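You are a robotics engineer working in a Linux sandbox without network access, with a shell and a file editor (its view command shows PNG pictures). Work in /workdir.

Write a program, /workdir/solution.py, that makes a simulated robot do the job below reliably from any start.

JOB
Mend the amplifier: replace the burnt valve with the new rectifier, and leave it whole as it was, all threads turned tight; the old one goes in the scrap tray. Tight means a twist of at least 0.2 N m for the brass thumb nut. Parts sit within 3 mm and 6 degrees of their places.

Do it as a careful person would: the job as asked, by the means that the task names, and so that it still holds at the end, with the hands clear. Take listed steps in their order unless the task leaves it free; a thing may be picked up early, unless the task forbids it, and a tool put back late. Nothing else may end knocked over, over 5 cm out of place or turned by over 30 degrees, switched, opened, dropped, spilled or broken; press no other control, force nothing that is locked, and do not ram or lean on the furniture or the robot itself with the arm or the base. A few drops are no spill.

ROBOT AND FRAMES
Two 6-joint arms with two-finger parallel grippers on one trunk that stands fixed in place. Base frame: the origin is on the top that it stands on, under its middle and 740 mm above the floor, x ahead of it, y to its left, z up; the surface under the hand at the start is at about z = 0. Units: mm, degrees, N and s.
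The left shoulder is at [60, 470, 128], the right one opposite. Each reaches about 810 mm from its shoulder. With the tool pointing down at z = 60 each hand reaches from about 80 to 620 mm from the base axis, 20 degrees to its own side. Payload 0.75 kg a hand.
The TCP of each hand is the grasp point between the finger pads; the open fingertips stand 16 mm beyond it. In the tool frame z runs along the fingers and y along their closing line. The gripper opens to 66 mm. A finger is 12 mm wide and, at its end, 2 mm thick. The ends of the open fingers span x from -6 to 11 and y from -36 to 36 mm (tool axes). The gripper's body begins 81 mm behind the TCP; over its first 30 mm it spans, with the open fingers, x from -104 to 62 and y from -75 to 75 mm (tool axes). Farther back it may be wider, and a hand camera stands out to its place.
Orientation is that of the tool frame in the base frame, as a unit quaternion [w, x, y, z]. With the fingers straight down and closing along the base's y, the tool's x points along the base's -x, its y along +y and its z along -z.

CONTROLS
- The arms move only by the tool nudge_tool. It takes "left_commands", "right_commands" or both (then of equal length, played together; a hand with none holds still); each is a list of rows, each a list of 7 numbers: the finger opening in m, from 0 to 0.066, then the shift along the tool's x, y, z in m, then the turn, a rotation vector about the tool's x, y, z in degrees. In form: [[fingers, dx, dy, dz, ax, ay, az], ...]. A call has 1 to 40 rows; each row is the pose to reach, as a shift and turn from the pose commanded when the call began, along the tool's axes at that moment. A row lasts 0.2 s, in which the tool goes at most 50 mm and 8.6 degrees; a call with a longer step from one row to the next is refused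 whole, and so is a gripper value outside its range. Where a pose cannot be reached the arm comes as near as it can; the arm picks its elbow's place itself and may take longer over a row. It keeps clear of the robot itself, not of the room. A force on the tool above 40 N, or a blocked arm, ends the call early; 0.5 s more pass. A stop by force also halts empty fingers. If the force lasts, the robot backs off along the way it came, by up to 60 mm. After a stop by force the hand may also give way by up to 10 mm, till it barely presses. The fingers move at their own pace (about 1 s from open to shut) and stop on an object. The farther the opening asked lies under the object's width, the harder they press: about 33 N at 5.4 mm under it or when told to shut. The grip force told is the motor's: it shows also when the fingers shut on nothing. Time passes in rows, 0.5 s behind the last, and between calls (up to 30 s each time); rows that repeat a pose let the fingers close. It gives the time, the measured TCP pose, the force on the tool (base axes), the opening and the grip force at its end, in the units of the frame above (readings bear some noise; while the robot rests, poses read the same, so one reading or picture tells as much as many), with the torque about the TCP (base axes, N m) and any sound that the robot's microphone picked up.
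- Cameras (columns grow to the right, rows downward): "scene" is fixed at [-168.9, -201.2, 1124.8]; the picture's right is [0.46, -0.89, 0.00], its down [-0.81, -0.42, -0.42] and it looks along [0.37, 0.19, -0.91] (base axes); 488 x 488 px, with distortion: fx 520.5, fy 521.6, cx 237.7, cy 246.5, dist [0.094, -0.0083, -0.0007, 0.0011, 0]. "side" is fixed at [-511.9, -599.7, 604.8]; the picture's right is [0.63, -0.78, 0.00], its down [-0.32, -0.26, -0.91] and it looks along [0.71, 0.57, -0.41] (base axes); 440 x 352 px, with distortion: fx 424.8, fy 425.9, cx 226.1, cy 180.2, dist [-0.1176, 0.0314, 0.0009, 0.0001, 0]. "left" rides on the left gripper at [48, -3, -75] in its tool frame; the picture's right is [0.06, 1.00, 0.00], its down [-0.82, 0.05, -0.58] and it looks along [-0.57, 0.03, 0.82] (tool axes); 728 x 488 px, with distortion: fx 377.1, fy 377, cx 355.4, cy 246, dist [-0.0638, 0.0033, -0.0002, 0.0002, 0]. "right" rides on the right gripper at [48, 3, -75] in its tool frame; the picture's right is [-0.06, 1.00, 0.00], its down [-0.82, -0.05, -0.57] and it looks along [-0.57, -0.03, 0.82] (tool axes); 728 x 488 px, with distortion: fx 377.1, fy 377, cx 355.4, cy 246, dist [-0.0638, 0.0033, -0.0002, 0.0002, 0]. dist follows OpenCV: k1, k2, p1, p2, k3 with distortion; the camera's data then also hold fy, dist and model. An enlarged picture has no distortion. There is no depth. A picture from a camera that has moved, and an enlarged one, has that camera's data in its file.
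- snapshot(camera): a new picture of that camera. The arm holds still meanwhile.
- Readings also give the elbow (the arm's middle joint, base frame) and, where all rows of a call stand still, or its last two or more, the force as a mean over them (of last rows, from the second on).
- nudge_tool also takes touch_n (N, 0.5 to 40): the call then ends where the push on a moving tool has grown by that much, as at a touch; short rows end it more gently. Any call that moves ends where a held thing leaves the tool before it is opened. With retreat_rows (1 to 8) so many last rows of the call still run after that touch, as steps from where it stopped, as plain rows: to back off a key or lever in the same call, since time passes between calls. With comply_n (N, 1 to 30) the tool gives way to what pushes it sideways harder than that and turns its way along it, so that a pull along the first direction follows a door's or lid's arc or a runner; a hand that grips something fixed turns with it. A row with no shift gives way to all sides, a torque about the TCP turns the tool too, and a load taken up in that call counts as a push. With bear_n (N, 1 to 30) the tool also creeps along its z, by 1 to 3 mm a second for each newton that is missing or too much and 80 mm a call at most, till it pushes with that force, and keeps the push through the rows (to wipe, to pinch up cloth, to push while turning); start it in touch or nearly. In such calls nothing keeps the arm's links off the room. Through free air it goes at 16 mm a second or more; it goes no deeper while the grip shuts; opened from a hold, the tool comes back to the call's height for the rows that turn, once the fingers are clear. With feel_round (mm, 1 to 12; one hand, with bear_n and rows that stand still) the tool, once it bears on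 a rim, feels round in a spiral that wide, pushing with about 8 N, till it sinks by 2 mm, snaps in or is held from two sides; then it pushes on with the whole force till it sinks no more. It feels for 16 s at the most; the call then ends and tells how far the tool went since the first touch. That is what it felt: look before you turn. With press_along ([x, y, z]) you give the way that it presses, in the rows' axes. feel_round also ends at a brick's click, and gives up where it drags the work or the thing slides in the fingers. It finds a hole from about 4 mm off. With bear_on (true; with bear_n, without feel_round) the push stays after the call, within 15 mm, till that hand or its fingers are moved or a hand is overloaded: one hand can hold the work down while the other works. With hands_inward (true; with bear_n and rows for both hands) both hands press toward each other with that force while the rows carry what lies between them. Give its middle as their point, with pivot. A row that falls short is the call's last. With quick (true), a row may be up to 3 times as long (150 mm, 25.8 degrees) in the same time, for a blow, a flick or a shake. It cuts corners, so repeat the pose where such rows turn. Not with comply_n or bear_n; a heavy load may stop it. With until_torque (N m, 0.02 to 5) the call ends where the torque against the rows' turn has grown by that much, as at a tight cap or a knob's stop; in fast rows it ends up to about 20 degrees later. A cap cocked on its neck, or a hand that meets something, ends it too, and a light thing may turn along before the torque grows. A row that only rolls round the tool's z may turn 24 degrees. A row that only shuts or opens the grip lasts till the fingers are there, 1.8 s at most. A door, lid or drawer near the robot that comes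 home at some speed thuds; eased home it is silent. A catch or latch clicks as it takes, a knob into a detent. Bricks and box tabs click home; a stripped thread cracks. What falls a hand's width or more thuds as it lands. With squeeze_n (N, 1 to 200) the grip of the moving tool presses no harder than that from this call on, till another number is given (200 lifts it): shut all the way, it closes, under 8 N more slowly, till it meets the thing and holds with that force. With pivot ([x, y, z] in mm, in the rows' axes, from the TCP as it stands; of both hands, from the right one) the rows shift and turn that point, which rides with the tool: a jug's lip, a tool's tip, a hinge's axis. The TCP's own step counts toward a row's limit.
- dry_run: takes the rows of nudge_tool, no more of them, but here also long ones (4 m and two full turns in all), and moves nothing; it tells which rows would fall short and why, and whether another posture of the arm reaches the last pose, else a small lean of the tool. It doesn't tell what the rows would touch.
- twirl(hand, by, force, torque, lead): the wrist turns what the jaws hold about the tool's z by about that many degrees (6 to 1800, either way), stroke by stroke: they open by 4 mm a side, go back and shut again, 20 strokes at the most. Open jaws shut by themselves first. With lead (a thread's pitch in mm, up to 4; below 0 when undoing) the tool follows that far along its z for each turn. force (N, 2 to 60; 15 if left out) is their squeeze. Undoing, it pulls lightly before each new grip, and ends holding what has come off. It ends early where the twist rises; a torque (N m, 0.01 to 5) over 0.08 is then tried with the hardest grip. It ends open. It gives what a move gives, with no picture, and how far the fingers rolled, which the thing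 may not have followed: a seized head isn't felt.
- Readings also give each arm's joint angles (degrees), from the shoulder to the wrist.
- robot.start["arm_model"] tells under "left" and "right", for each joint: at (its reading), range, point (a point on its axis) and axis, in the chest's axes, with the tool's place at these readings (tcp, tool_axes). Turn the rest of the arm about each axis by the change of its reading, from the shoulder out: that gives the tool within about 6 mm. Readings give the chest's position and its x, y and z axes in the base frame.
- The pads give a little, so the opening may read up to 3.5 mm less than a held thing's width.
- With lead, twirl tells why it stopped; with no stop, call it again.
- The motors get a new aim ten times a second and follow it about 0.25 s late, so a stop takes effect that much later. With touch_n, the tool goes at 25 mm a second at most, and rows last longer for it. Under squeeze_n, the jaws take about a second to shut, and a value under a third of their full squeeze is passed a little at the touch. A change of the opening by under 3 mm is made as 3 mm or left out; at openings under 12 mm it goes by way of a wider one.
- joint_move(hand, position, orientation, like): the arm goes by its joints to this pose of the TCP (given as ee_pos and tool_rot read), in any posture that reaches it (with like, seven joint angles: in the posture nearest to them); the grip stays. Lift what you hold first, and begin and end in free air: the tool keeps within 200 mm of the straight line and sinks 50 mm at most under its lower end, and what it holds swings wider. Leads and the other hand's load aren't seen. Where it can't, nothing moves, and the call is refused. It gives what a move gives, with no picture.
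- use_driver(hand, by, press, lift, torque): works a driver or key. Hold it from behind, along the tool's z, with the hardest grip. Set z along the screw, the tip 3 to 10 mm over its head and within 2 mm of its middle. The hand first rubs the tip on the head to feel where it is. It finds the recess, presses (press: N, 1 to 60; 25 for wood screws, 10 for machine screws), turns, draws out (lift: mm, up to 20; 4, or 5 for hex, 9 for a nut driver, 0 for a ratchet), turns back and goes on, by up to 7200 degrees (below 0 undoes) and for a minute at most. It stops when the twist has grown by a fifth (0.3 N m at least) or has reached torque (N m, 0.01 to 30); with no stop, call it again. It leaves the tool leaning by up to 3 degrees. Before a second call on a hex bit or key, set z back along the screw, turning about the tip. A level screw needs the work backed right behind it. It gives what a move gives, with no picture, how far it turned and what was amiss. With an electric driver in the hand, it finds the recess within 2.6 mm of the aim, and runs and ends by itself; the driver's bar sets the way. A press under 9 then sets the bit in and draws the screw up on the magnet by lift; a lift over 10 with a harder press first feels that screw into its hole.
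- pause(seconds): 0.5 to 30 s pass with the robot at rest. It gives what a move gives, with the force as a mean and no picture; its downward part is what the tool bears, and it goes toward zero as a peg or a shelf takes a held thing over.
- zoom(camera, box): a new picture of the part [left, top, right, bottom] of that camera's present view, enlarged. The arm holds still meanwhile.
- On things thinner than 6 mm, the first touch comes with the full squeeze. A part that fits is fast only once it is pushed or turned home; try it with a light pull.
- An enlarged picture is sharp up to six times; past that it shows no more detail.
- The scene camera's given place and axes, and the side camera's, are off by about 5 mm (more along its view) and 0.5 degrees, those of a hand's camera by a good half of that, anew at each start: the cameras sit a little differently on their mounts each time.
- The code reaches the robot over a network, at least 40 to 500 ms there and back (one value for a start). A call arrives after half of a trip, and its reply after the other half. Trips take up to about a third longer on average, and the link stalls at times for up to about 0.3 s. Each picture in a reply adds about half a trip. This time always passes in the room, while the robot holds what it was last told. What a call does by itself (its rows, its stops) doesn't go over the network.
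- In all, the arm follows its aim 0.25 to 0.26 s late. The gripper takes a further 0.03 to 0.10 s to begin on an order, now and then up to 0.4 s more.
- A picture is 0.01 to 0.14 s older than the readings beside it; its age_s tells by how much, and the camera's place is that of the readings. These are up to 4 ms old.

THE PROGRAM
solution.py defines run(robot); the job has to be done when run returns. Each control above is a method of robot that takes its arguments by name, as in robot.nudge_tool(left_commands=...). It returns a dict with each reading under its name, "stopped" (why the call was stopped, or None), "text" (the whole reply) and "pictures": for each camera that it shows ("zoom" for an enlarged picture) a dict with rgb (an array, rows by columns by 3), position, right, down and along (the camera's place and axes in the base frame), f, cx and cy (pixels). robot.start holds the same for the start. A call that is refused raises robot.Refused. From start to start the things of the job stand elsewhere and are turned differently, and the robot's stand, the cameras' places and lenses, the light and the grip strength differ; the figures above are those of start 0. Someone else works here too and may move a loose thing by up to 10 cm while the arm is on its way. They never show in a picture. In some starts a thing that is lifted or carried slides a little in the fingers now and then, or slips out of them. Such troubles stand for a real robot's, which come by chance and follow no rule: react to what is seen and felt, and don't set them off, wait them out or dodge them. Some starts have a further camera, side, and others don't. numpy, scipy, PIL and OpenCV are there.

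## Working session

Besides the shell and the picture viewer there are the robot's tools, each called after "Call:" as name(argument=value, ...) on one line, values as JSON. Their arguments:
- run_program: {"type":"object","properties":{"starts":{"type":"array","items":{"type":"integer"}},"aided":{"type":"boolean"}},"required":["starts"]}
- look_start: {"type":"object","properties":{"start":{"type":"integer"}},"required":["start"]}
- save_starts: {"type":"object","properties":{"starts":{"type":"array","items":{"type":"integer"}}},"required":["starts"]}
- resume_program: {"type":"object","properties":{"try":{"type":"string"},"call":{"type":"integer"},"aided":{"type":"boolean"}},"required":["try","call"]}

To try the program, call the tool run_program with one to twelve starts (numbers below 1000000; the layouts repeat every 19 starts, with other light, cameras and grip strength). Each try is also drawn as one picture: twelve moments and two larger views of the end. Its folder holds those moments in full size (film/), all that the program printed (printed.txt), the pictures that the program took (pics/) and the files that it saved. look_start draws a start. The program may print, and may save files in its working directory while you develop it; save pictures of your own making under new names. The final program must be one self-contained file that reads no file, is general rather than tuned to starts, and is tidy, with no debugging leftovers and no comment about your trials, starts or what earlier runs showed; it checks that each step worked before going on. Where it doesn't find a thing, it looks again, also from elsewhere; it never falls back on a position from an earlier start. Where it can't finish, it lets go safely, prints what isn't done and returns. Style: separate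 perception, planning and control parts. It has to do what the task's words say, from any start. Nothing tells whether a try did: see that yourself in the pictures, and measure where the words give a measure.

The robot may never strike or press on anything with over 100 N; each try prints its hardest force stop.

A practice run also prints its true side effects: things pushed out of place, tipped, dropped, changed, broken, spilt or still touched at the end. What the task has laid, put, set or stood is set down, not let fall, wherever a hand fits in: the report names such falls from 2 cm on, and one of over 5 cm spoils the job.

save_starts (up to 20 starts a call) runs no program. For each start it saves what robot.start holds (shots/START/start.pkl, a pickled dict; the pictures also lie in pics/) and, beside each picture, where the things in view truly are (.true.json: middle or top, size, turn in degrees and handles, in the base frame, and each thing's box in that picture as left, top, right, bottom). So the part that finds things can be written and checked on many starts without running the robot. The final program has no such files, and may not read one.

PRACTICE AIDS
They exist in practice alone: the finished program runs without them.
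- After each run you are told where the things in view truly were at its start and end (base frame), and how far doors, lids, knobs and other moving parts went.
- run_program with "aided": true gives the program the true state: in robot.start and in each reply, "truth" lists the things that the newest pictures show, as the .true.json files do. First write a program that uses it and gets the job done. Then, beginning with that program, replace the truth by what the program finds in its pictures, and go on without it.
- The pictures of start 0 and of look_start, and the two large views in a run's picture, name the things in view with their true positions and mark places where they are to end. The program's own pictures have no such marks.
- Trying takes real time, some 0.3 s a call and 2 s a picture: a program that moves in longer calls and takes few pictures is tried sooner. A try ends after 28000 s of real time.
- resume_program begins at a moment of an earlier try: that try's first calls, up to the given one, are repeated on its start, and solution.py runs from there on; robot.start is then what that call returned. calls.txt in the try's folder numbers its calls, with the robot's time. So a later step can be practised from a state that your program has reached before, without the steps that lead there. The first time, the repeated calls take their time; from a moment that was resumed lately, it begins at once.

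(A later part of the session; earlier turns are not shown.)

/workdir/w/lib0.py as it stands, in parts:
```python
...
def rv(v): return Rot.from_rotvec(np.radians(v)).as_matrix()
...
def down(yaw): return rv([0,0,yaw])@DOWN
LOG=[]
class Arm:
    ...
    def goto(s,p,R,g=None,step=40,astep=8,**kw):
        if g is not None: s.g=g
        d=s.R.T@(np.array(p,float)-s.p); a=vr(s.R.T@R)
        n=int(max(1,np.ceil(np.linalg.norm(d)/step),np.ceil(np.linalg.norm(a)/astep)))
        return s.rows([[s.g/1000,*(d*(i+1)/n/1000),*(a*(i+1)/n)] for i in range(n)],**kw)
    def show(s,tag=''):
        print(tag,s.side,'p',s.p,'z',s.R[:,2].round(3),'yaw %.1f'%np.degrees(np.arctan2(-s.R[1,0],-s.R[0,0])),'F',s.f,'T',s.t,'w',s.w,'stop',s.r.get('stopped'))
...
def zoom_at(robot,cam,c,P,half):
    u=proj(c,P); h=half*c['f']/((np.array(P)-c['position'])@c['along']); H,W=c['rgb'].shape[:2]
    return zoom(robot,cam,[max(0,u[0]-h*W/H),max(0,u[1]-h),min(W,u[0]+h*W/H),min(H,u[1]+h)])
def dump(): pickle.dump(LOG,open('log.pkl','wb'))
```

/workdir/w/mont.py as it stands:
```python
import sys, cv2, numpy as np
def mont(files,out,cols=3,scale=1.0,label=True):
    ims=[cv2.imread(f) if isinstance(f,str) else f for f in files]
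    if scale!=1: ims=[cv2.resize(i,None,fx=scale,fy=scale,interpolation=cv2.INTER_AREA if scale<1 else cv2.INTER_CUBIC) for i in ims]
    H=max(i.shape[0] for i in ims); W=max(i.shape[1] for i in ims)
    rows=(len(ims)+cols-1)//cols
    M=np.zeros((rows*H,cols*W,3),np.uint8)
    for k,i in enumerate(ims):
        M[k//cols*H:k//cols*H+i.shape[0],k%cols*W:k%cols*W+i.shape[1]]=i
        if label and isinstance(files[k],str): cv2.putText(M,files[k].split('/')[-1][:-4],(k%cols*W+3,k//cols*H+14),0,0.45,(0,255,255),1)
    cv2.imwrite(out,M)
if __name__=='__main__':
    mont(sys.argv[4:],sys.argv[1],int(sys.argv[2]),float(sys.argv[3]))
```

View /workdir/w/a.png

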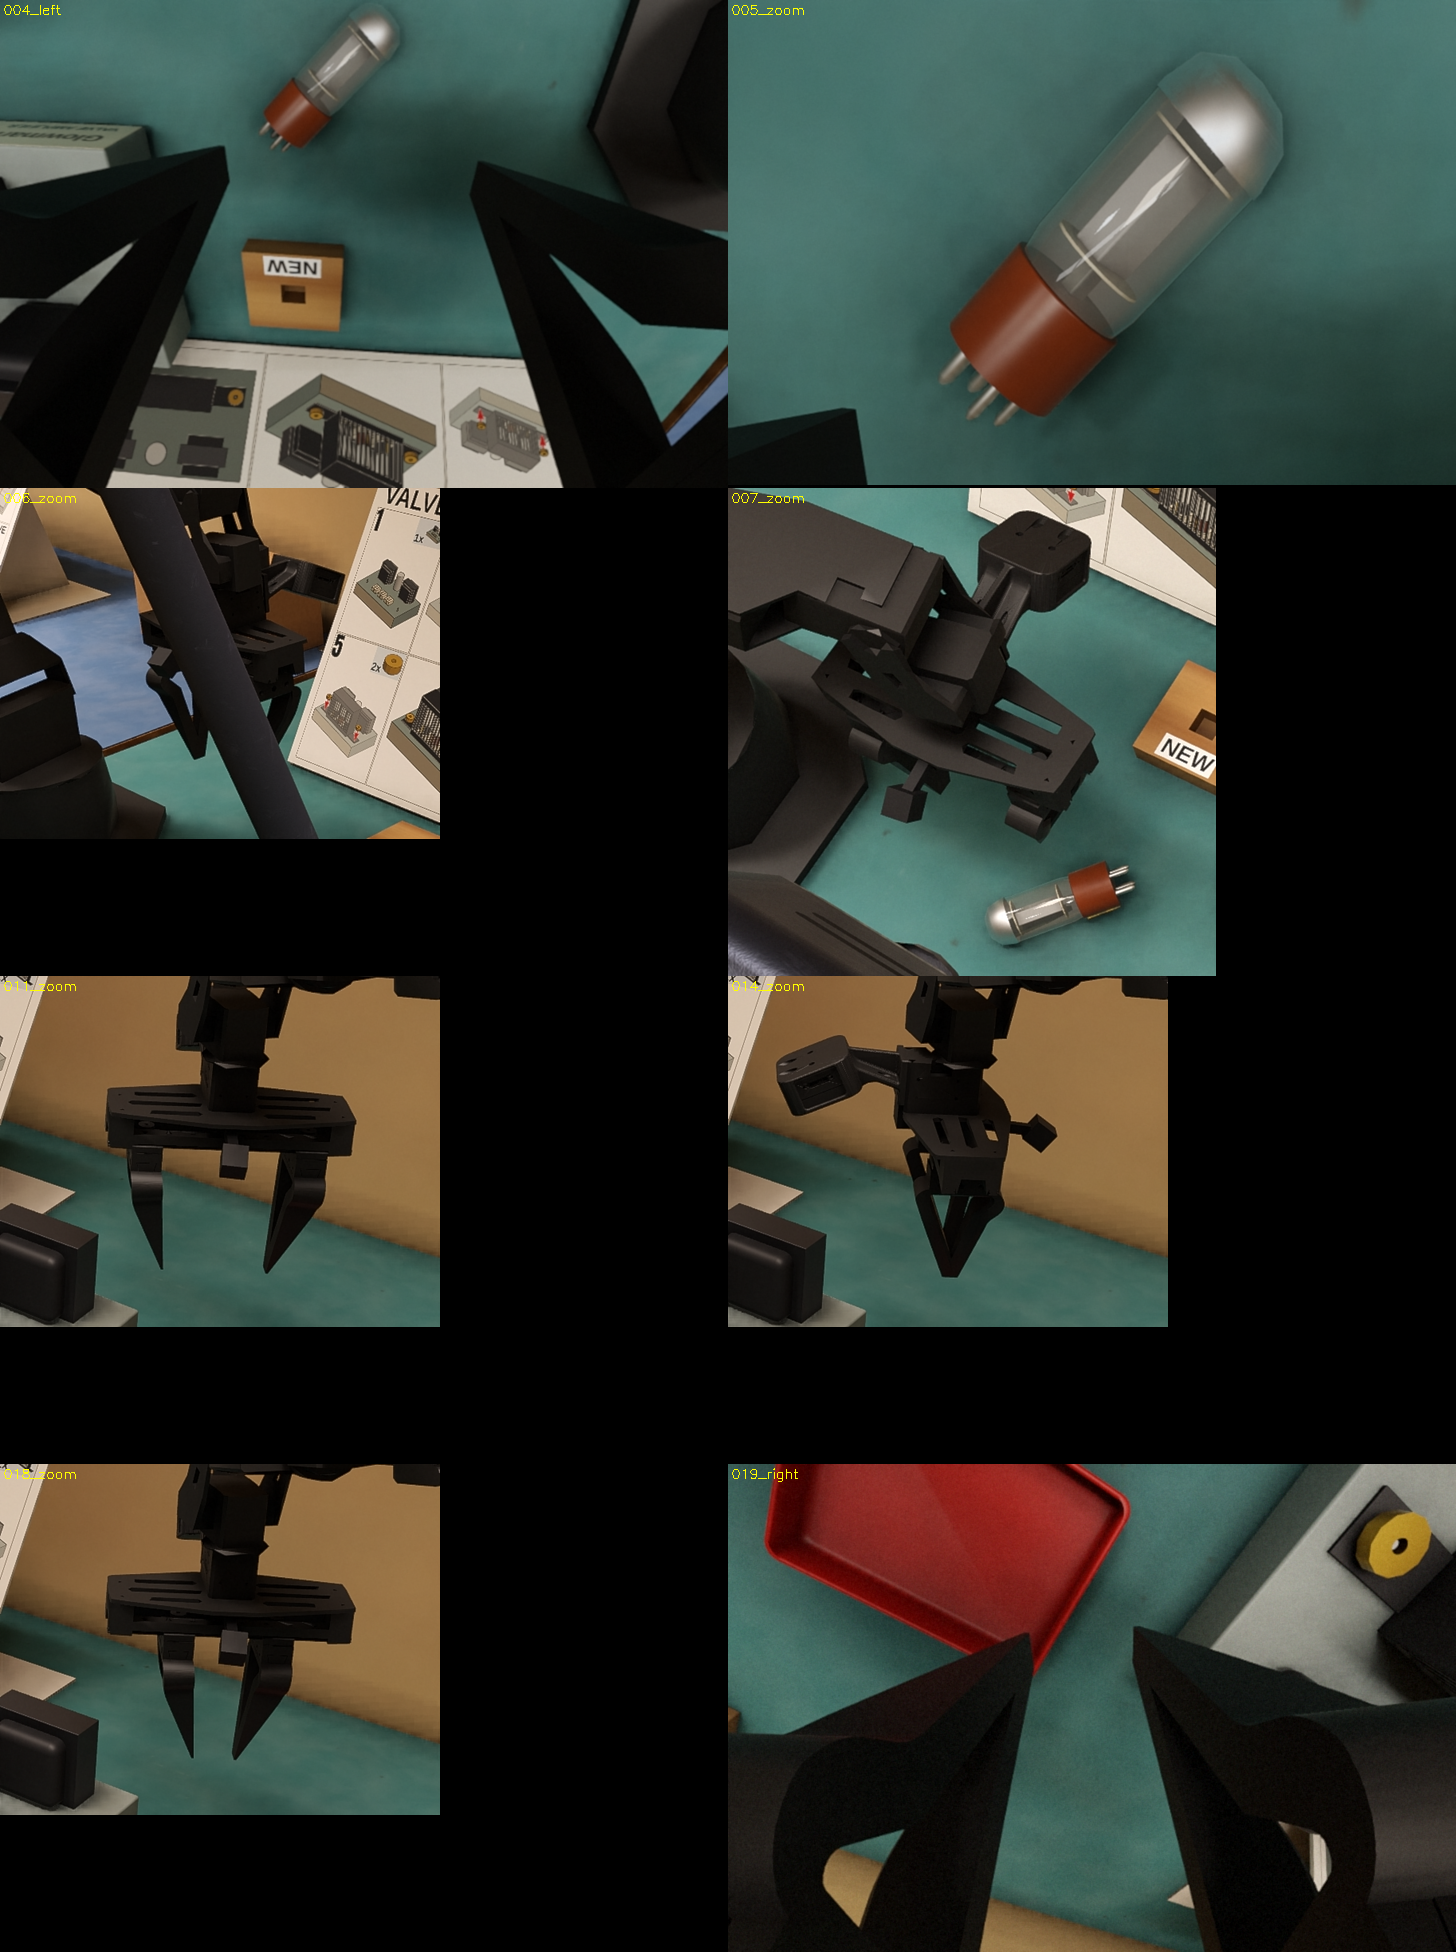

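```bash
cd /workdir
cat > w/e.py <<'E'
def run(robot):
    P=robot.start['pictures']; A=np.array([165,-40,0.])
    L=Arm(robot,'left'); R=Arm(robot,'right')
    zoom_at(robot,'scene',P['scene'],A+[40,0,60],170)
    zoom_at(robot,'side',P['side'],A+[40,0,60],140)
    pics=[]
    def view(a,p,Rm,g=None):
        a.goto(p,Rm,g); a.goto(p,Rm); c=robot.snapshot(camera=a.side)['pictures'][a.side]; pics.append((a.side,c,dict(LOG[-1]))); a.show(); return c
    for a,s in((L,1),(R,-1)):
        view(a,A+[0,s*260,260],down(-90*s))
        view(a,A+[0,s*200,200],down(-90*s))
        view(a,A+[0,s*160,140],down(-90*s))
        c=view(a,A+[0,s*115,120],down(-90*s))
        zoom_at(robot,a.side,c,A+[0,s*112,60],40)
        zoom_at(robot,'side',P['side'],A+[0,s*112,140],110)
        view(a,A+[0,s*115,120],down(-90*s),36)
        view(a,A+[0,s*115,200],down(-90*s),66)
        view(a,A+[0,s*115,230],down(-45*s))
        view(a,A+[0,s*115,230],down(-135*s))
        view(a,A+[20,s*60,230],rv([-s*30,0,0])@down(-90*s))
        view(a,A+[100,s*300,300],down(-90*s))
    pickle.dump(pics,open('views.pkl','wb'))
    dump()
E
cat w/lib0.py w/e.py > solution.py
```

```text
(no output)
```

Call:
run_program(starts=[0])

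```text
start 0: the program ran to its end; ended at 55 s after 66 calls; force stops 0; side effects: none; picture: runs/004_start0/film.png
truly, at the start (base frame, mm): valve cage middle [165.0, -40.0, 103.0], turned -90.0 degrees; output valve middle [165.0, 6.0, 99.0], turned -90.0 degrees; output valve middle [165.0, -86.0, 99.0], turned -90.0 degrees; rectifier middle [88.0, 211.0, 14.0], turned -136.0 degrees; brass thumb nut middle [165.0, 72.0, 60.0], turned -90.0 degrees; brass thumb nut middle [165.0, -152.0, 60.0], turned -90.0 degrees; burnt valve middle [165.0, -40.0, 99.0], turned -90.0 degrees; amp scrap top [265.0, -320.0, 4.0], turned -90.0 degrees; scrap tray middle [265.0, -320.0, 15.0], turned -90.0 degrees; leaflet middle [402.0, 215.0, 133.0], turned -90.0 degrees; amplifier chassis middle [205.0, -40.0, 56.0], turned -90.0 degrees; valve stand middle [235.0, 190.0, 9.0], turned -90.0 degrees; valve socket carton middle [515.0, -500.0, 40.0], turned -94.0 degrees; mixed part carton middle [505.0, 760.0, 50.0], turned -93.0 degrees
truly, at the end (base frame, mm): valve cage middle [165.0, -40.0, 103.0], turned -90.0 degrees; output valve middle [165.0, 6.0, 99.0], turned -90.0 degrees; output valve middle [165.0, -86.0, 99.0], turned -90.0 degrees; rectifier middle [88.0, 211.0, 14.0], turned -136.0 degrees; brass thumb nut middle [165.0, 72.0, 60.0], turned -90.0 degrees; brass thumb nut middle [165.0, -152.0, 60.0], turned -90.0 degrees; burnt valve middle [165.0, -40.0, 99.0], turned -90.0 degrees; amp scrap top [265.0, -320.0, 4.0], turned -90.0 degrees; leaflet middle [402.0, 215.0, 133.0], turned -90.0 degrees; scrap tray middle [265.0, -320.0, 15.0], turned -90.0 degrees; valve stand middle [235.0, 190.0, 9.0], turned -90.0 degrees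; valve socket carton middle [515.0, -500.0, 40.0], turned -94.0 degrees; amplifier chassis middle [205.0, -40.0, 56.0], turned -90.0 degrees
 left p [164.8 219.5 259.6] z [ 0.  0. -1.] yaw -90.5 F [-2.5  4.7 -4.2] T [ 0.11 -0.03  0.13] w 66.1 stop None
 left p [165.2 157.4 201. ] z [ 0.   -0.01 -1.  ] yaw -90.0 F [ 0.6 -0.5  3.7] T [-0.09  0.03 -0.08] w 66.1 stop None
 left p [165.  119.1 138.7] z [ 0.  0. -1.] yaw -89.8 F [ 1.6 -2.4  2.7] T [ 0.07  0.07 -0.05] w 66.1 stop None
 left p [165.8  74.3 119.3] z [ 0.  0. -1.] yaw -90.2 F [-1.2  7.  -0.5] T [ 0.05 -0.05 -0.11] w 66.1 stop None
 left p [165.5  73.9 119.5] z [ 0.  0. -1.] yaw -90.2 F [ 1.2  1.6 -1.7] T [-0.03 -0.05 -0.13] w 36.0 stop None
 left p [163.9  74.6 199.8] z [-0.    0.01 -1.  ] yaw -89.6 F [ 1.1 -0.5 -4.2] T [-0.1   0.04  0.03] w 66.1 stop None
 left p [163.5  75.  233.4] z [ 0. -0. -1.] yaw -45.2 F [-2.4  3.7 -3.7] T [-0.12 -0.05 -0.1 ] w 66.1 stop None
 left p [165.3  73.9 233.2] z [ 0.   -0.01 -1.  ] yaw -134.9 F [ 0.2 -4.3  3.2] T [0.07 0.06 0.06] w 66.1 stop None
 left p [185.4  20.1 229.6] z [-0.   -0.5  -0.86] yaw -89.3 F [ 3.2 -7.5  3.1] T [ 0.04  0.07 -0.08] w 66.1 stop None
 left p [265.6 264.5 304.2] z [ 0.   -0.01 -1.  ] yaw -89.5 F [-3.1  4.  -4.9] T [-0.07 -0.01  0.08] w 66.1 stop None
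 right p [ 166.2 -299.8  259.8] z [ 0.01 -0.   -1.  ] yaw 90.0 F [3.9 3.6 2. ] T [ 0.01 -0.11 -0.08] w 66.1 stop None
 right p [ 163.2 -238.8  199.6] z [ 0.  0. -1.] yaw 90.5 F [-0.7  0.8  3.4] T [-0.1   0.06  0.06] w 66.1 stop None
 right p [ 166.  -200.4  138.5] z [-0. -0. -1.] yaw 89.8 F [0.2 0.3 1.7] T [-0.09  0.07  0.04] w 66.1 stop None
 right p [ 163.6 -154.5  118.8] z [-0. -0. -1.] yaw 90.2 F [-1.6 -4.3 -1.5] T [-0.06  0.04 -0.11] w 66.1 stop None
 right p [ 164.5 -153.2  120.3] z [-0.  0. -1.] yaw 90.2 F [-1.4 -0.5 -1.7] T [ 0.07 -0.04 -0.08] w 36.0 stop None
 right p [ 165.  -154.8  200.3] z [-0.   -0.01 -1.  ] yaw 90.0 F [ 0.2  0.  -3.7] T [ 0.09 -0.09 -0.01] w 66.1 stop None
 right p [ 164.9 -155.4  231.4] z [ 0.    0.01 -1.  ] yaw 44.9 F [ 0.6  2.6 -1.6] T [-0.07  0.14  0.01] w 66.1 stop None
 right p [ 165.1 -154.7  233.3] z [ 0.    0.01 -1.  ] yaw 135.2 F [-0.7 -0.9  1.5] T [-0.13 -0.03 -0.12] w 66.1 stop None
 right p [185.4 -99.7 229.2] z [-0.    0.5  -0.87] yaw 90.0 F [2.7 5.  2.8] T [-0.16 -0.04  0.11] w 66.1 stop None
 right p [ 264.5 -342.9  302.7] z [ 0.01  0.   -1.  ] yaw 89.7 F [-1.9 -4.3 -3.5] T [ 0.06 -0.06  0.15] w 66.1 stop None
```

```bash
cd /workdir; d=$(ls -d runs/* | tail -1); echo $d; python3 w/mont.py w/a.png 4 0.6 $(ls $d/pics/*.png | grep -v 000_)
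```

```text
runs/004_start0
```

View /workdir/w/a.png

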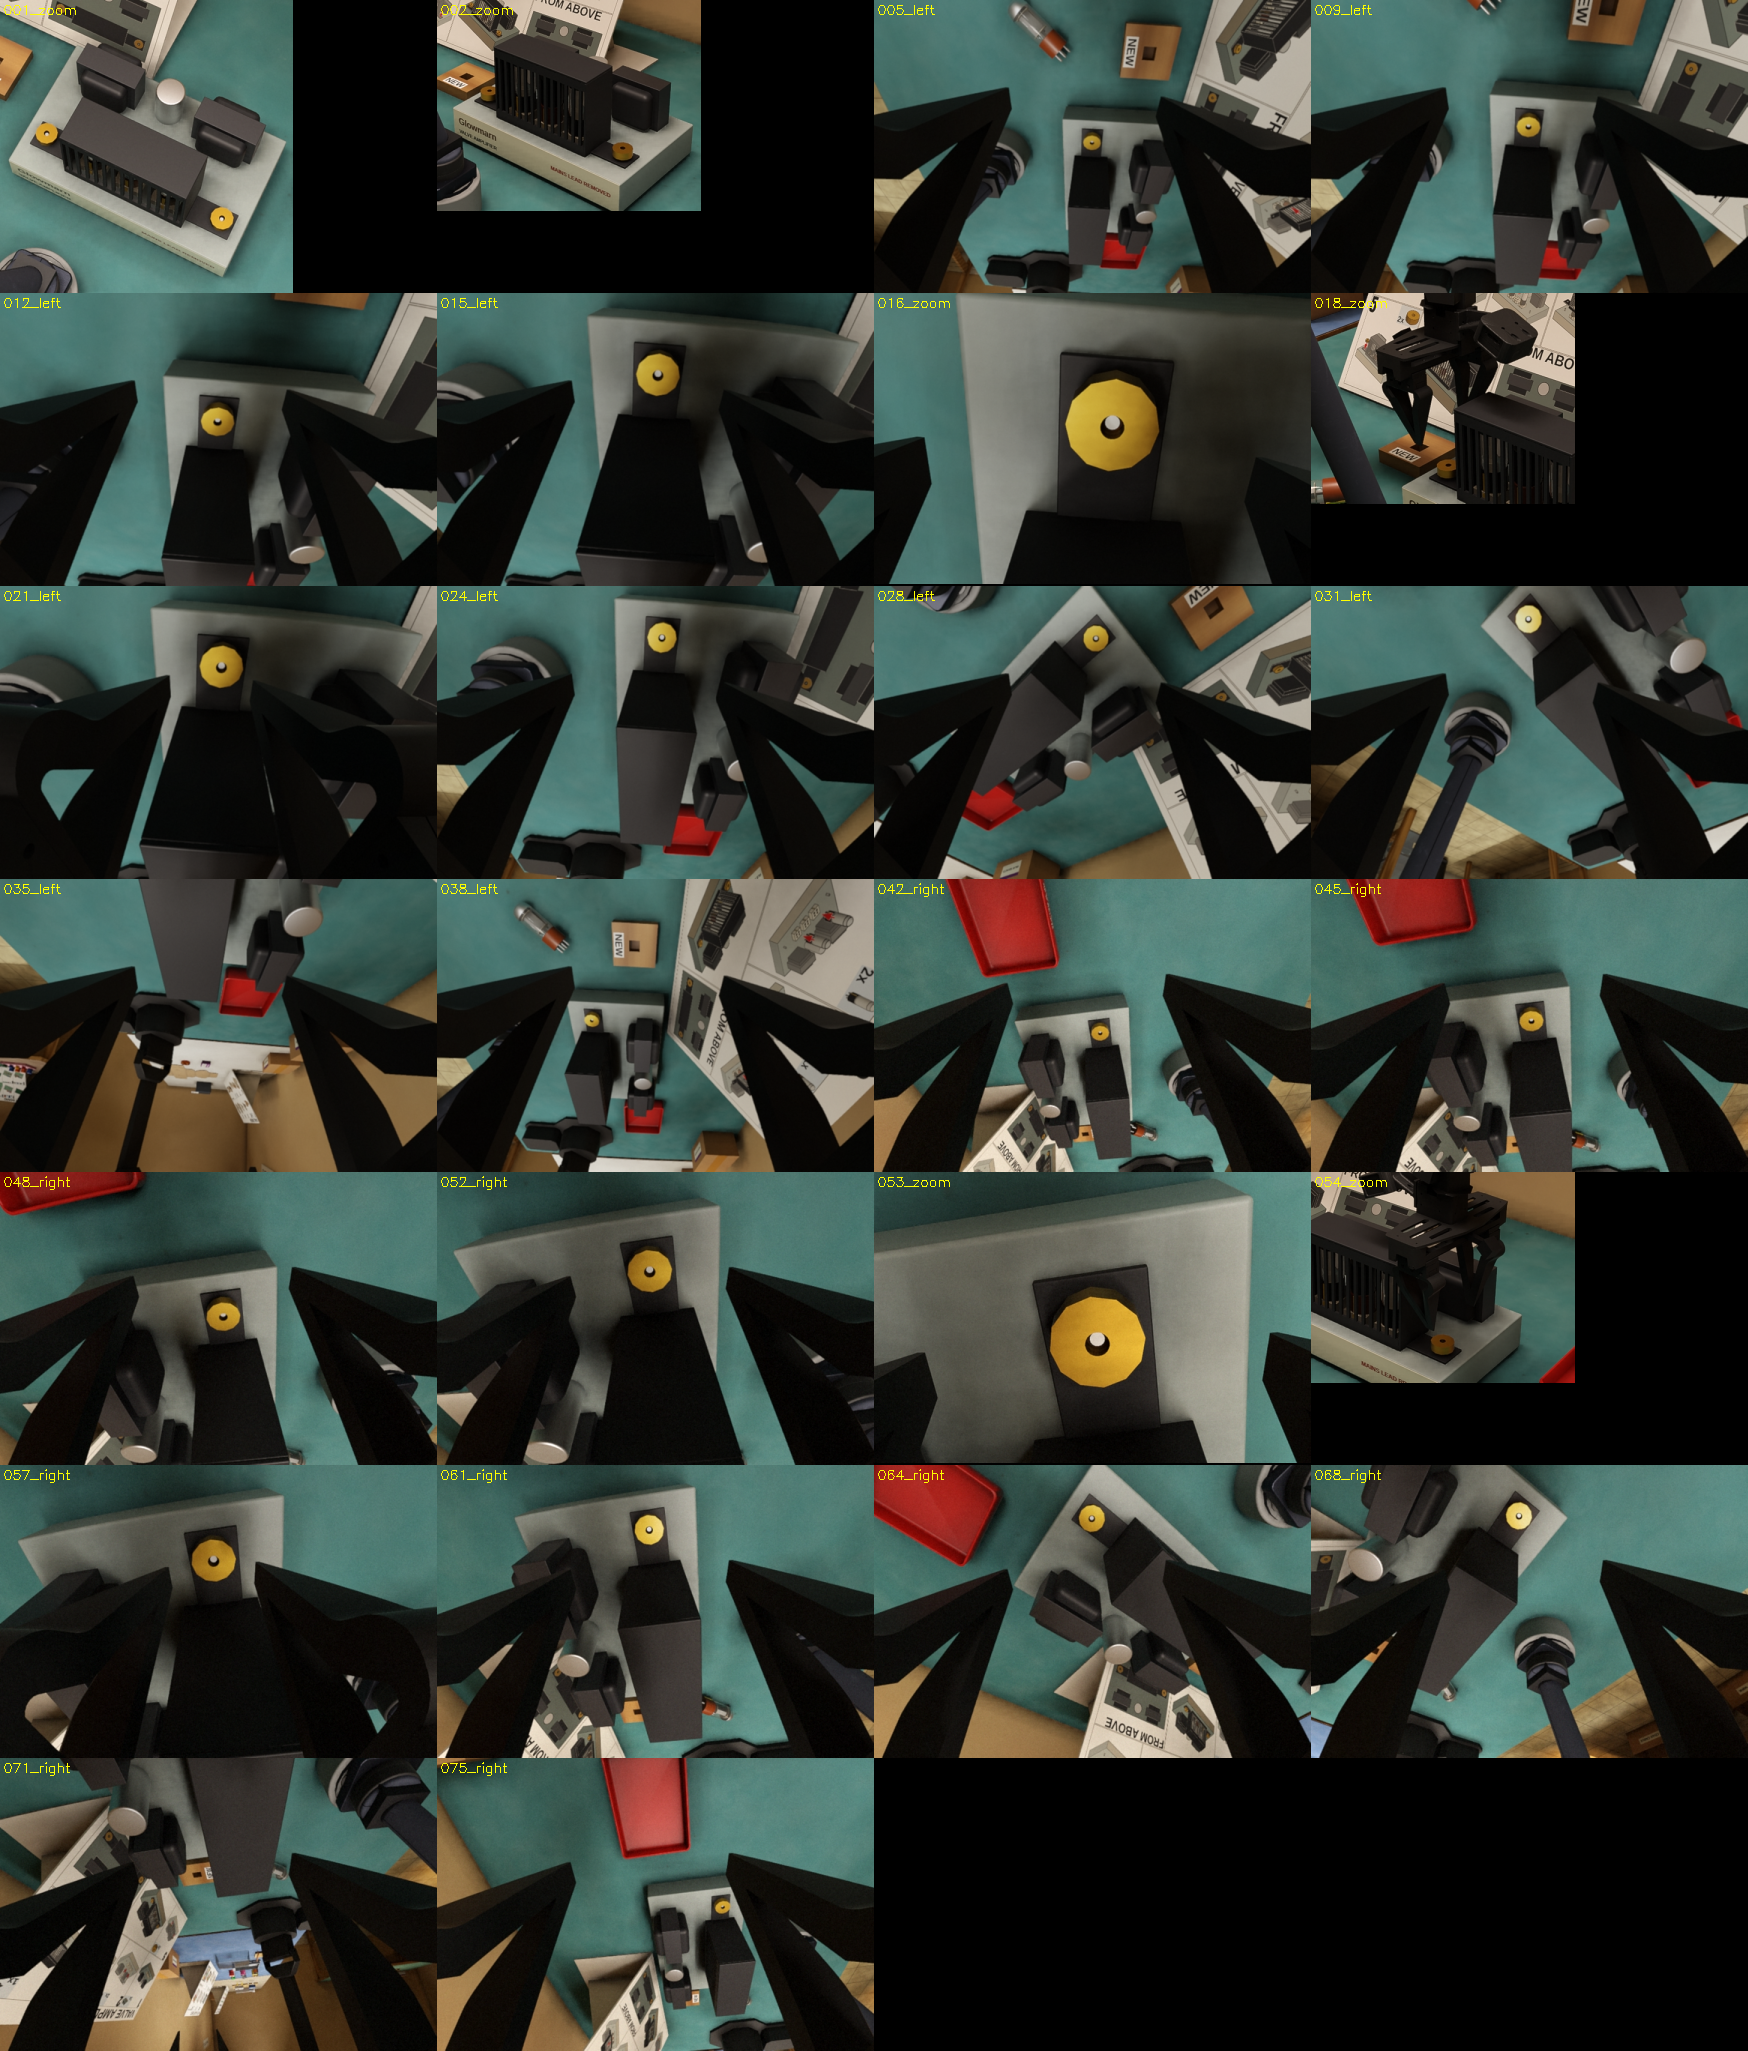

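```bash
cd /workdir; cat > w/cam.py <<'E'
import numpy as np, cv2, pickle, json
from scipy.spatial.transform import Rotation as Rot
np.set_printoptions(precision=2,suppress=True,linewidth=160)
def q2m(q): return Rot.from_quat([q[1],q[2],q[3],q[0]]).as_matrix()
def rv(v): return Rot.from_rotvec(np.radians(v)).as_matrix()
def vr(R): return np.degrees(Rot.from_matrix(R).as_rotvec())
class Cam:
    def __init__(s,c):
        s.rgb=c.get('rgb'); s.p=np.array(c['position'],float); R=np.array([c['right'],c['down'],c['along']],float).T
        u,_,v=np.linalg.svd(R); s.R=u@v
        s.f=c['f']; s.fy=c.get('fy',c['f']); s.cx=c['cx']; s.cy=c['cy']; s.k=np.array(c.get('dist',np.zeros(5)),float)
    def moved(s,x):
        import copy; c=copy.copy(s); c.p=s.p+x[:3]; c.R=rv(x[3:6])@s.R; return c
    def proj(s,P):
        d=(np.array(P,float)-s.p)@s.R; z=np.maximum(d[...,2],1e-3); x=d[...,0]/z; y=d[...,1]/z; k=s.k
        r2=np.minimum(x*x+y*y,3); g=1+k[0]*r2+k[1]*r2*r2
        x,y=x*g+2*k[2]*x*y+k[3]*(r2+2*x*x), y*g+k[2]*(r2+2*y*y)+2*k[3]*x*y
        return np.stack([s.f*x+s.cx,s.fy*y+s.cy],-1)
    def ray(s,uv):
        uv=np.array(uv,float); K=np.array([[s.f,0,s.cx],[0,s.fy,s.cy],[0,0,1]])
        n=cv2.undistortPoints(uv.reshape(-1,1,2),K,s.k).reshape(uv.shape)
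        d=np.concatenate([n,np.ones(n.shape[:-1]+(1,))],-1)@s.R.T
        return d/np.linalg.norm(d,axis=-1,keepdims=True)
    def hit(s,uv,z,ax=2):
        d=s.ray(uv); return s.p+d*((z-s.p[ax])/d[...,ax])[...,None]
def load(png):
    c=json.load(open(png[:-4]+'.json')); c['rgb']=cv2.imread(png)[...,::-1].copy(); return Cam(c)
def box_edges(lo,hi):
    E=[]
    for ax in range(3):
        a,b=[i for i in range(3) if i!=ax]
        for u in(lo[a],hi[a]):
            for v in(lo[b],hi[b]):
                p=np.zeros(3);q=np.zeros(3);p[ax]=lo[ax];q[ax]=hi[ax];p[a]=q[a]=u;p[b]=q[b]=v;E.append((p,q))
    return E
def draw(c,segs,S=2,gamma=0.7,col=(0,0,255),im=None):
    if im is None:
        im=(255*(c.rgb[...,::-1]/255.)**gamma).astype(np.uint8); im=cv2.resize(im,None,fx=S,fy=S,interpolation=cv2.INTER_CUBIC)
    for p,q in segs:
        P=np.linspace(p,q,12)
        if ((P-c.p)@c.R[:,2]).min()<5: continue
        u=((c.proj(P)+.5)*S-.5)
        if abs(u).max()<1e5: cv2.polylines(im,[(u*16).astype(np.int32)],False,col,1,cv2.LINE_AA,4)
    return im
E
cat > w/t.py <<'E'
from cam import *
A=np.array([165,-40,0.])
segs=box_edges([-45,-140,6],[125,140,50])+box_edges([-27,-78,50],[27,78,156])+box_edges([-15,-127,50],[15,127,53])
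segs=[(p+A,q+A) for p,q in segs]
ims=[draw(load(f'../runs/004_start0/pics/{n}.png'),segs) for n in('001_zoom','002_zoom')]
from mont import mont
mont(ims,'a.png',2)
E
cd w; python3 t.py
```

```text
(no output)
```

View /workdir/w/a.png

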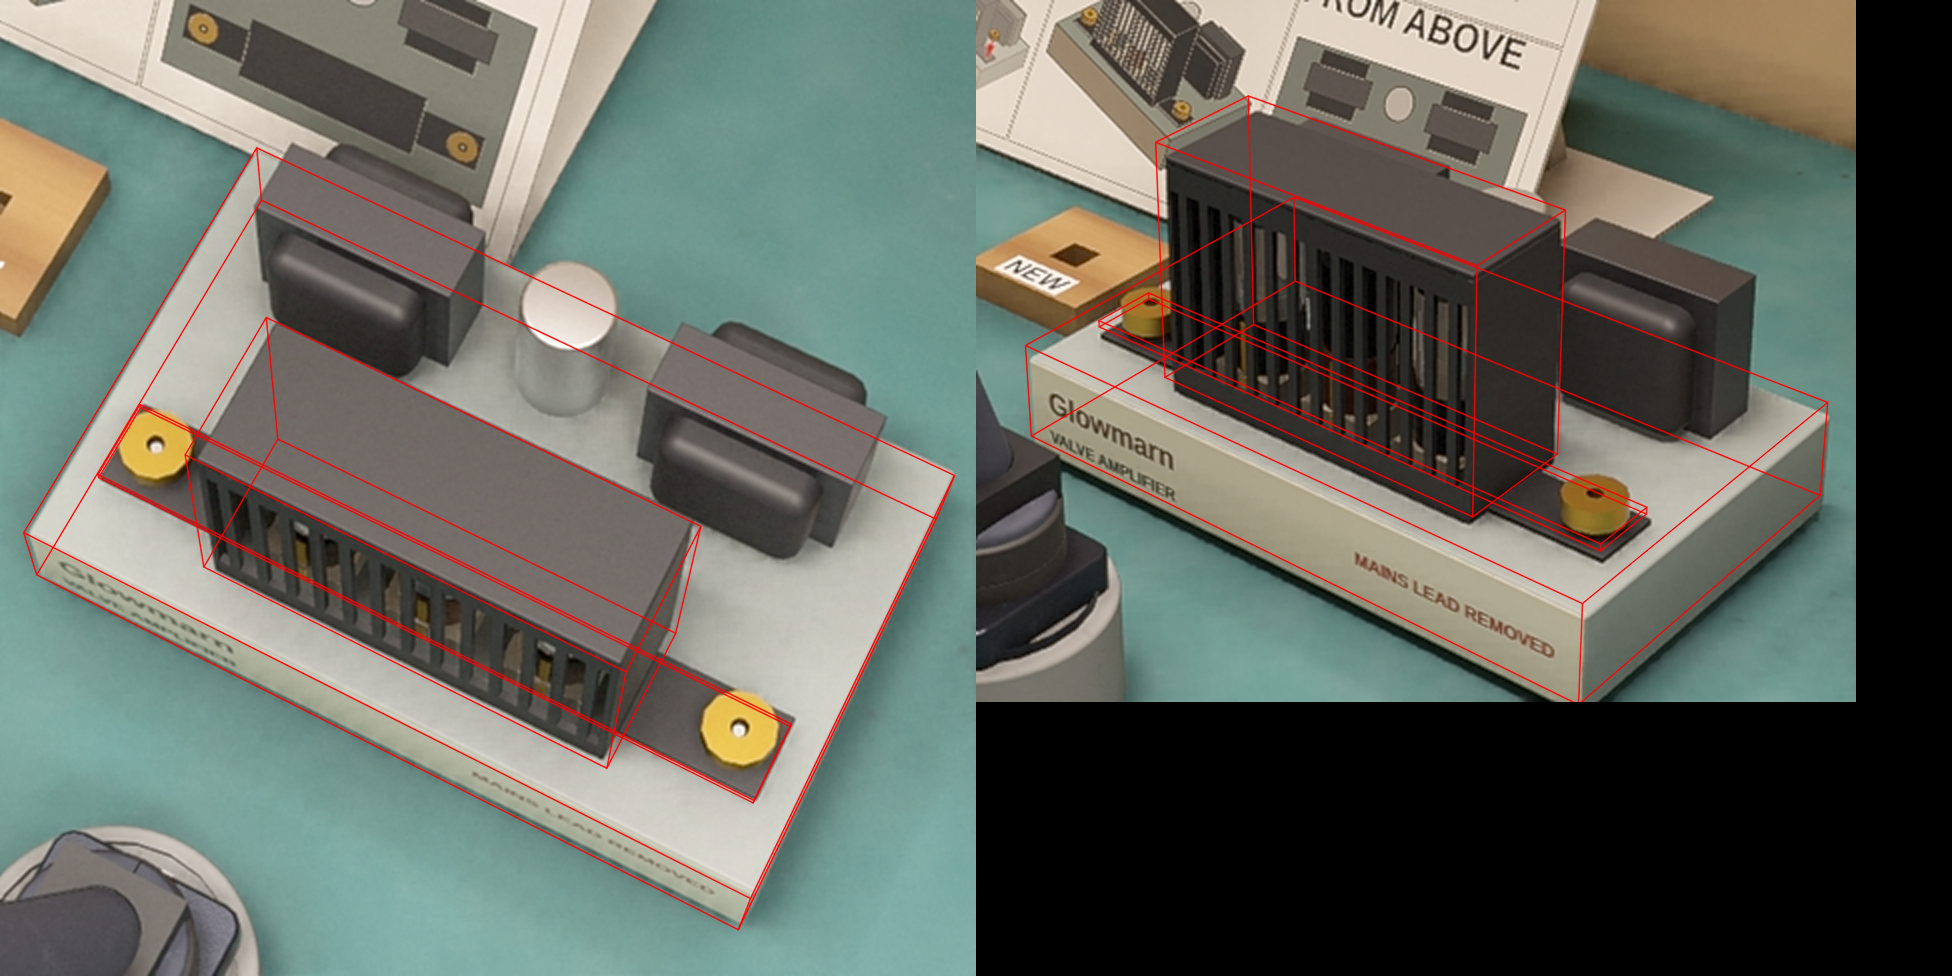

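```bash
cd /workdir/w; cat > t.py <<'E'
from cam import *
from scipy.optimize import least_squares
A=np.array([165,-40,0.])
c1=load('../runs/004_start0/pics/001_zoom.png'); c2=load('../runs/004_start0/pics/002_zoom.png')
def px(u,off=0): return (np.array(u,float)-[off,0]+.5)/2-.5
k1=[([0,112,66],(156,444)),([0,-112,66],(739,727)),([15,-127,53],(794,717)),([-15,-127,53],(753,795)),([-15,127,53],(99,476)),([125,-140,50],(953,475)),([-45,140,50],(24,533)),([-45,-140,50],(751,898))]
k2=[([0,112,66],(1150,302)),([0,-112,66],(1595,492)),([15,-127,53],(1651,518)),([-15,-127,53],(1603,557)),([125,-140,50],(1828,412)),([-45,140,50],(1027,360)),([-45,-140,50],(1584,614))]
def fit(c,k,off):
    P=np.array([a for a,b in k])+A; U=px([b for a,b in k],off)
    r=least_squares(lambda x:np.r_[(c.moved(x).proj(P)-U).ravel()/.7,x[:3]/5,x[3:]/.4],np.zeros(6)); print(r.x,r.fun[:-6].std()); return c.moved(r.x)
c1=fit(c1,k1,0);c2=fit(c2,k2,976)
print('trafo',c1.hit(px([(648,388),(682,323),(886,417),(851,481),(255,205),(288,143),(486,233),(452,296)]),112)-A)
print('cage',c1.hit(px([(197,455),(693,524),(621,660)]),156)-A)
print('cage',c2.hit(px([(1168,157),(1477,276),(1561,219),(1256,113)],976),156)-A)
print('trafo2',c2.hit(px([(1755,274),(1718,300),(1597,219)],976),112)-A)
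print('capbase',c1.hit(px([(556,414),(518,372)]),50)-A)
for z in(100,105,110): print('cap',c1.hit(px([(568,304),(615,306),(521,300)]),z)-A)
print('bell base',c1.hit(px([(790,557),(652,490),(400,377)]),50)-A)
print('bell side',c2.hit(px([(1680,440),(1710,438),(1748,411)],976),50)-A)
print('stand hole',c2.hit(px([(1049,257),(1074,243),(1099,254),(1075,269),(1076,207),(1070,305)],976),18)-A)
print('chassis bot',c2.hit(px([(1030,443),(1300,567),(1500,665)],976),-45+A[0],0)-A)
E
python3 t.py
```

```text
[-3.79 -0.06  1.69  0.07 -0.1  -0.23] 1.328930856422775
[-0.75  0.9   2.15  0.26 -0.   -0.14] 0.7727330276819722
trafo [[  79.26  -37.67  112.  ]
 [ 106.19  -37.63  112.  ]
 [ 106.33 -113.18  112.  ]
 [  79.92 -112.1   112.  ]
 [  78.93  112.61  112.  ]
 [ 105.38  113.83  112.  ]
 [ 105.95   36.82  112.  ]
 [  79.34   36.43  112.  ]]
cage [[-25.76  74.94 156.  ]
 [ 25.59 -75.76 156.  ]
 [-25.35 -75.02 156.  ]]
cage [[-25.38  73.5  156.  ]
 [-26.44 -76.88 156.  ]
 [ 27.31 -75.29 156.  ]
 [ 25.54  72.9  156.  ]]
trafo2 [[ 105.62 -113.52  112.  ]
 [  79.32 -113.14  112.  ]
 [ 105.15  -39.52  112.  ]]
capbase [[80.66 -5.33 50.  ]
 [89.01 13.95 50.  ]]
cap [[ 99.91   1.84 100.  ]
 [106.66 -12.9  100.  ]
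 [ 93.84  16.92 100.  ]]
cap [[ 97.78   1.04 105.  ]
 [104.49 -13.62 105.  ]
 [ 91.74  16.05 105.  ]]
cap [[ 95.65   0.25 110.  ]
 [102.33 -14.34 110.  ]
 [ 89.63  15.18 110.  ]]
bell base [[  69.68 -101.74   50.  ]
 [  70.19  -48.16   50.  ]
 [  67.9    50.62   50.  ]]
bell side [[  70.94 -104.58   50.  ]
 [  79.46 -112.98   50.  ]
 [ 105.68 -114.23   50.  ]]
stand hole [[ 62.48 238.8   18.  ]
 [ 79.6  239.4   18.  ]
 [ 79.2  222.47  18.  ]
 [ 61.82 221.    18.  ]
 [106.4  264.78  18.  ]
 [ 36.48 198.9   18.  ]]
chassis bot [[ -45.    141.72    8.31]
 [ -45.     -7.36   11.62]
 [ -45.   -103.45   11.01]]
```

```bash
cd /workdir/w; cat > t.py <<'E'
from cam import *
from mont import mont
V=pickle.load(open('../runs/004_start0/views.pkl','rb'))
def toolcam(side,c,r):
    k=Cam(c); R=q2m(r[side+'_tool_rot']); p=np.array(r[side+'_ee_pos']); k.p=R.T@(k.p-p); k.R=R.T@k.R; return k
for s in range(0,19,3):
    st=pickle.load(open(f'../shots/{s}/start.pkl','rb'))
    for side in('left','right'):
        k=toolcam(side,st['pictures'][side],st); print(s,side,k.p,k.R[:,2].round(4).tolist(),k.R[:,0].round(4).tolist(),k.f,k.cx,k.cy,k.k[0],k.rgb.shape)
a=load('../runs/003_start0/pics/019_right.png'); b=Cam(V[11][1])
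ims=[draw(c,[],S=2,gamma=0.45)[200:,:] for c in(a,b)]
mont(ims,'a.png',1)
E
python3 t.py
```

```text
0 left [ 47.96  -2.4  -75.15] [-0.574, 0.0333, 0.8182] [0.0592, 0.9982, 0.0009] 377.1 355.4 246.0 -0.0638 (488, 728, 3)
0 right [ 47.5    2.7  -74.85] [-0.5722, -0.0357, 0.8193] [-0.0599, 0.9982, 0.0017] 377.1 355.4 246.0 -0.0638 (488, 728, 3)
3 left [ 47.45  -2.54 -75.29] [-0.5729, 0.0338, 0.8189] [0.0597, 0.9982, 0.0006] 377.1 355.4 246.0 -0.0638 (488, 728, 3)
3 right [ 47.72   2.93 -74.99] [-0.5726, -0.0347, 0.8191] [-0.0593, 0.9982, 0.0009] 377.1 355.4 246.0 -0.0638 (488, 728, 3)
6 left [ 47.7   -3.34 -75.39] [-0.574, 0.0343, 0.8182] [0.0607, 0.9982, 0.0007] 377.1 355.4 246.0 -0.0638 (488, 728, 3)
6 right [ 47.28   2.82 -75.1 ] [-0.5748, -0.0344, 0.8176] [-0.058, 0.9983, 0.0013] 377.1 355.4 246.0 -0.0638 (488, 728, 3)
9 left [ 46.84  -2.93 -75.3 ] [-0.5741, 0.0357, 0.818] [0.0603, 0.9982, -0.0013] 377.1 355.4 246.0 -0.0638 (488, 728, 3)
9 right [ 47.63   2.87 -75.2 ] [-0.573, -0.0329, 0.8189] [-0.0598, 0.9982, -0.0016] 377.1 355.4 246.0 -0.0638 (488, 728, 3)
12 left [ 47.35  -2.68 -75.5 ] [-0.5747, 0.0345, 0.8176] [0.0612, 0.9981, 0.0009] 377.1 355.4 246.0 -0.0638 (488, 728, 3)
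12 right [ 47.48   2.58 -74.8 ] [-0.5748, -0.0343, 0.8175] [-0.0586, 0.9983, 0.0008] 377.1 355.4 246.0 -0.0638 (488, 728, 3)
15 left [ 48.35  -2.49 -75.27] [-0.5723, 0.0346, 0.8193] [0.06, 0.9982, -0.0003] 377.1 355.4 246.0 -0.0638 (488, 728, 3)
15 right [ 47.23   2.37 -74.99] [-0.5722, -0.0316, 0.8195] [-0.0578, 0.9983, -0.0019] 377.1 355.4 246.0 -0.0638 (488, 728, 3)
18 left [ 47.95  -2.28 -75.18] [-0.5742, 0.0334, 0.8181] [0.059, 0.9983, 0.0007] 377.1 355.4 246.0 -0.0638 (488, 728, 3)
18 right [ 47.51   2.44 -75.55] [-0.5734, -0.0349, 0.8185] [-0.0615, 0.9981, -0.0005] 377.1 355.4 246.0 -0.0638 (488, 728, 3)
```

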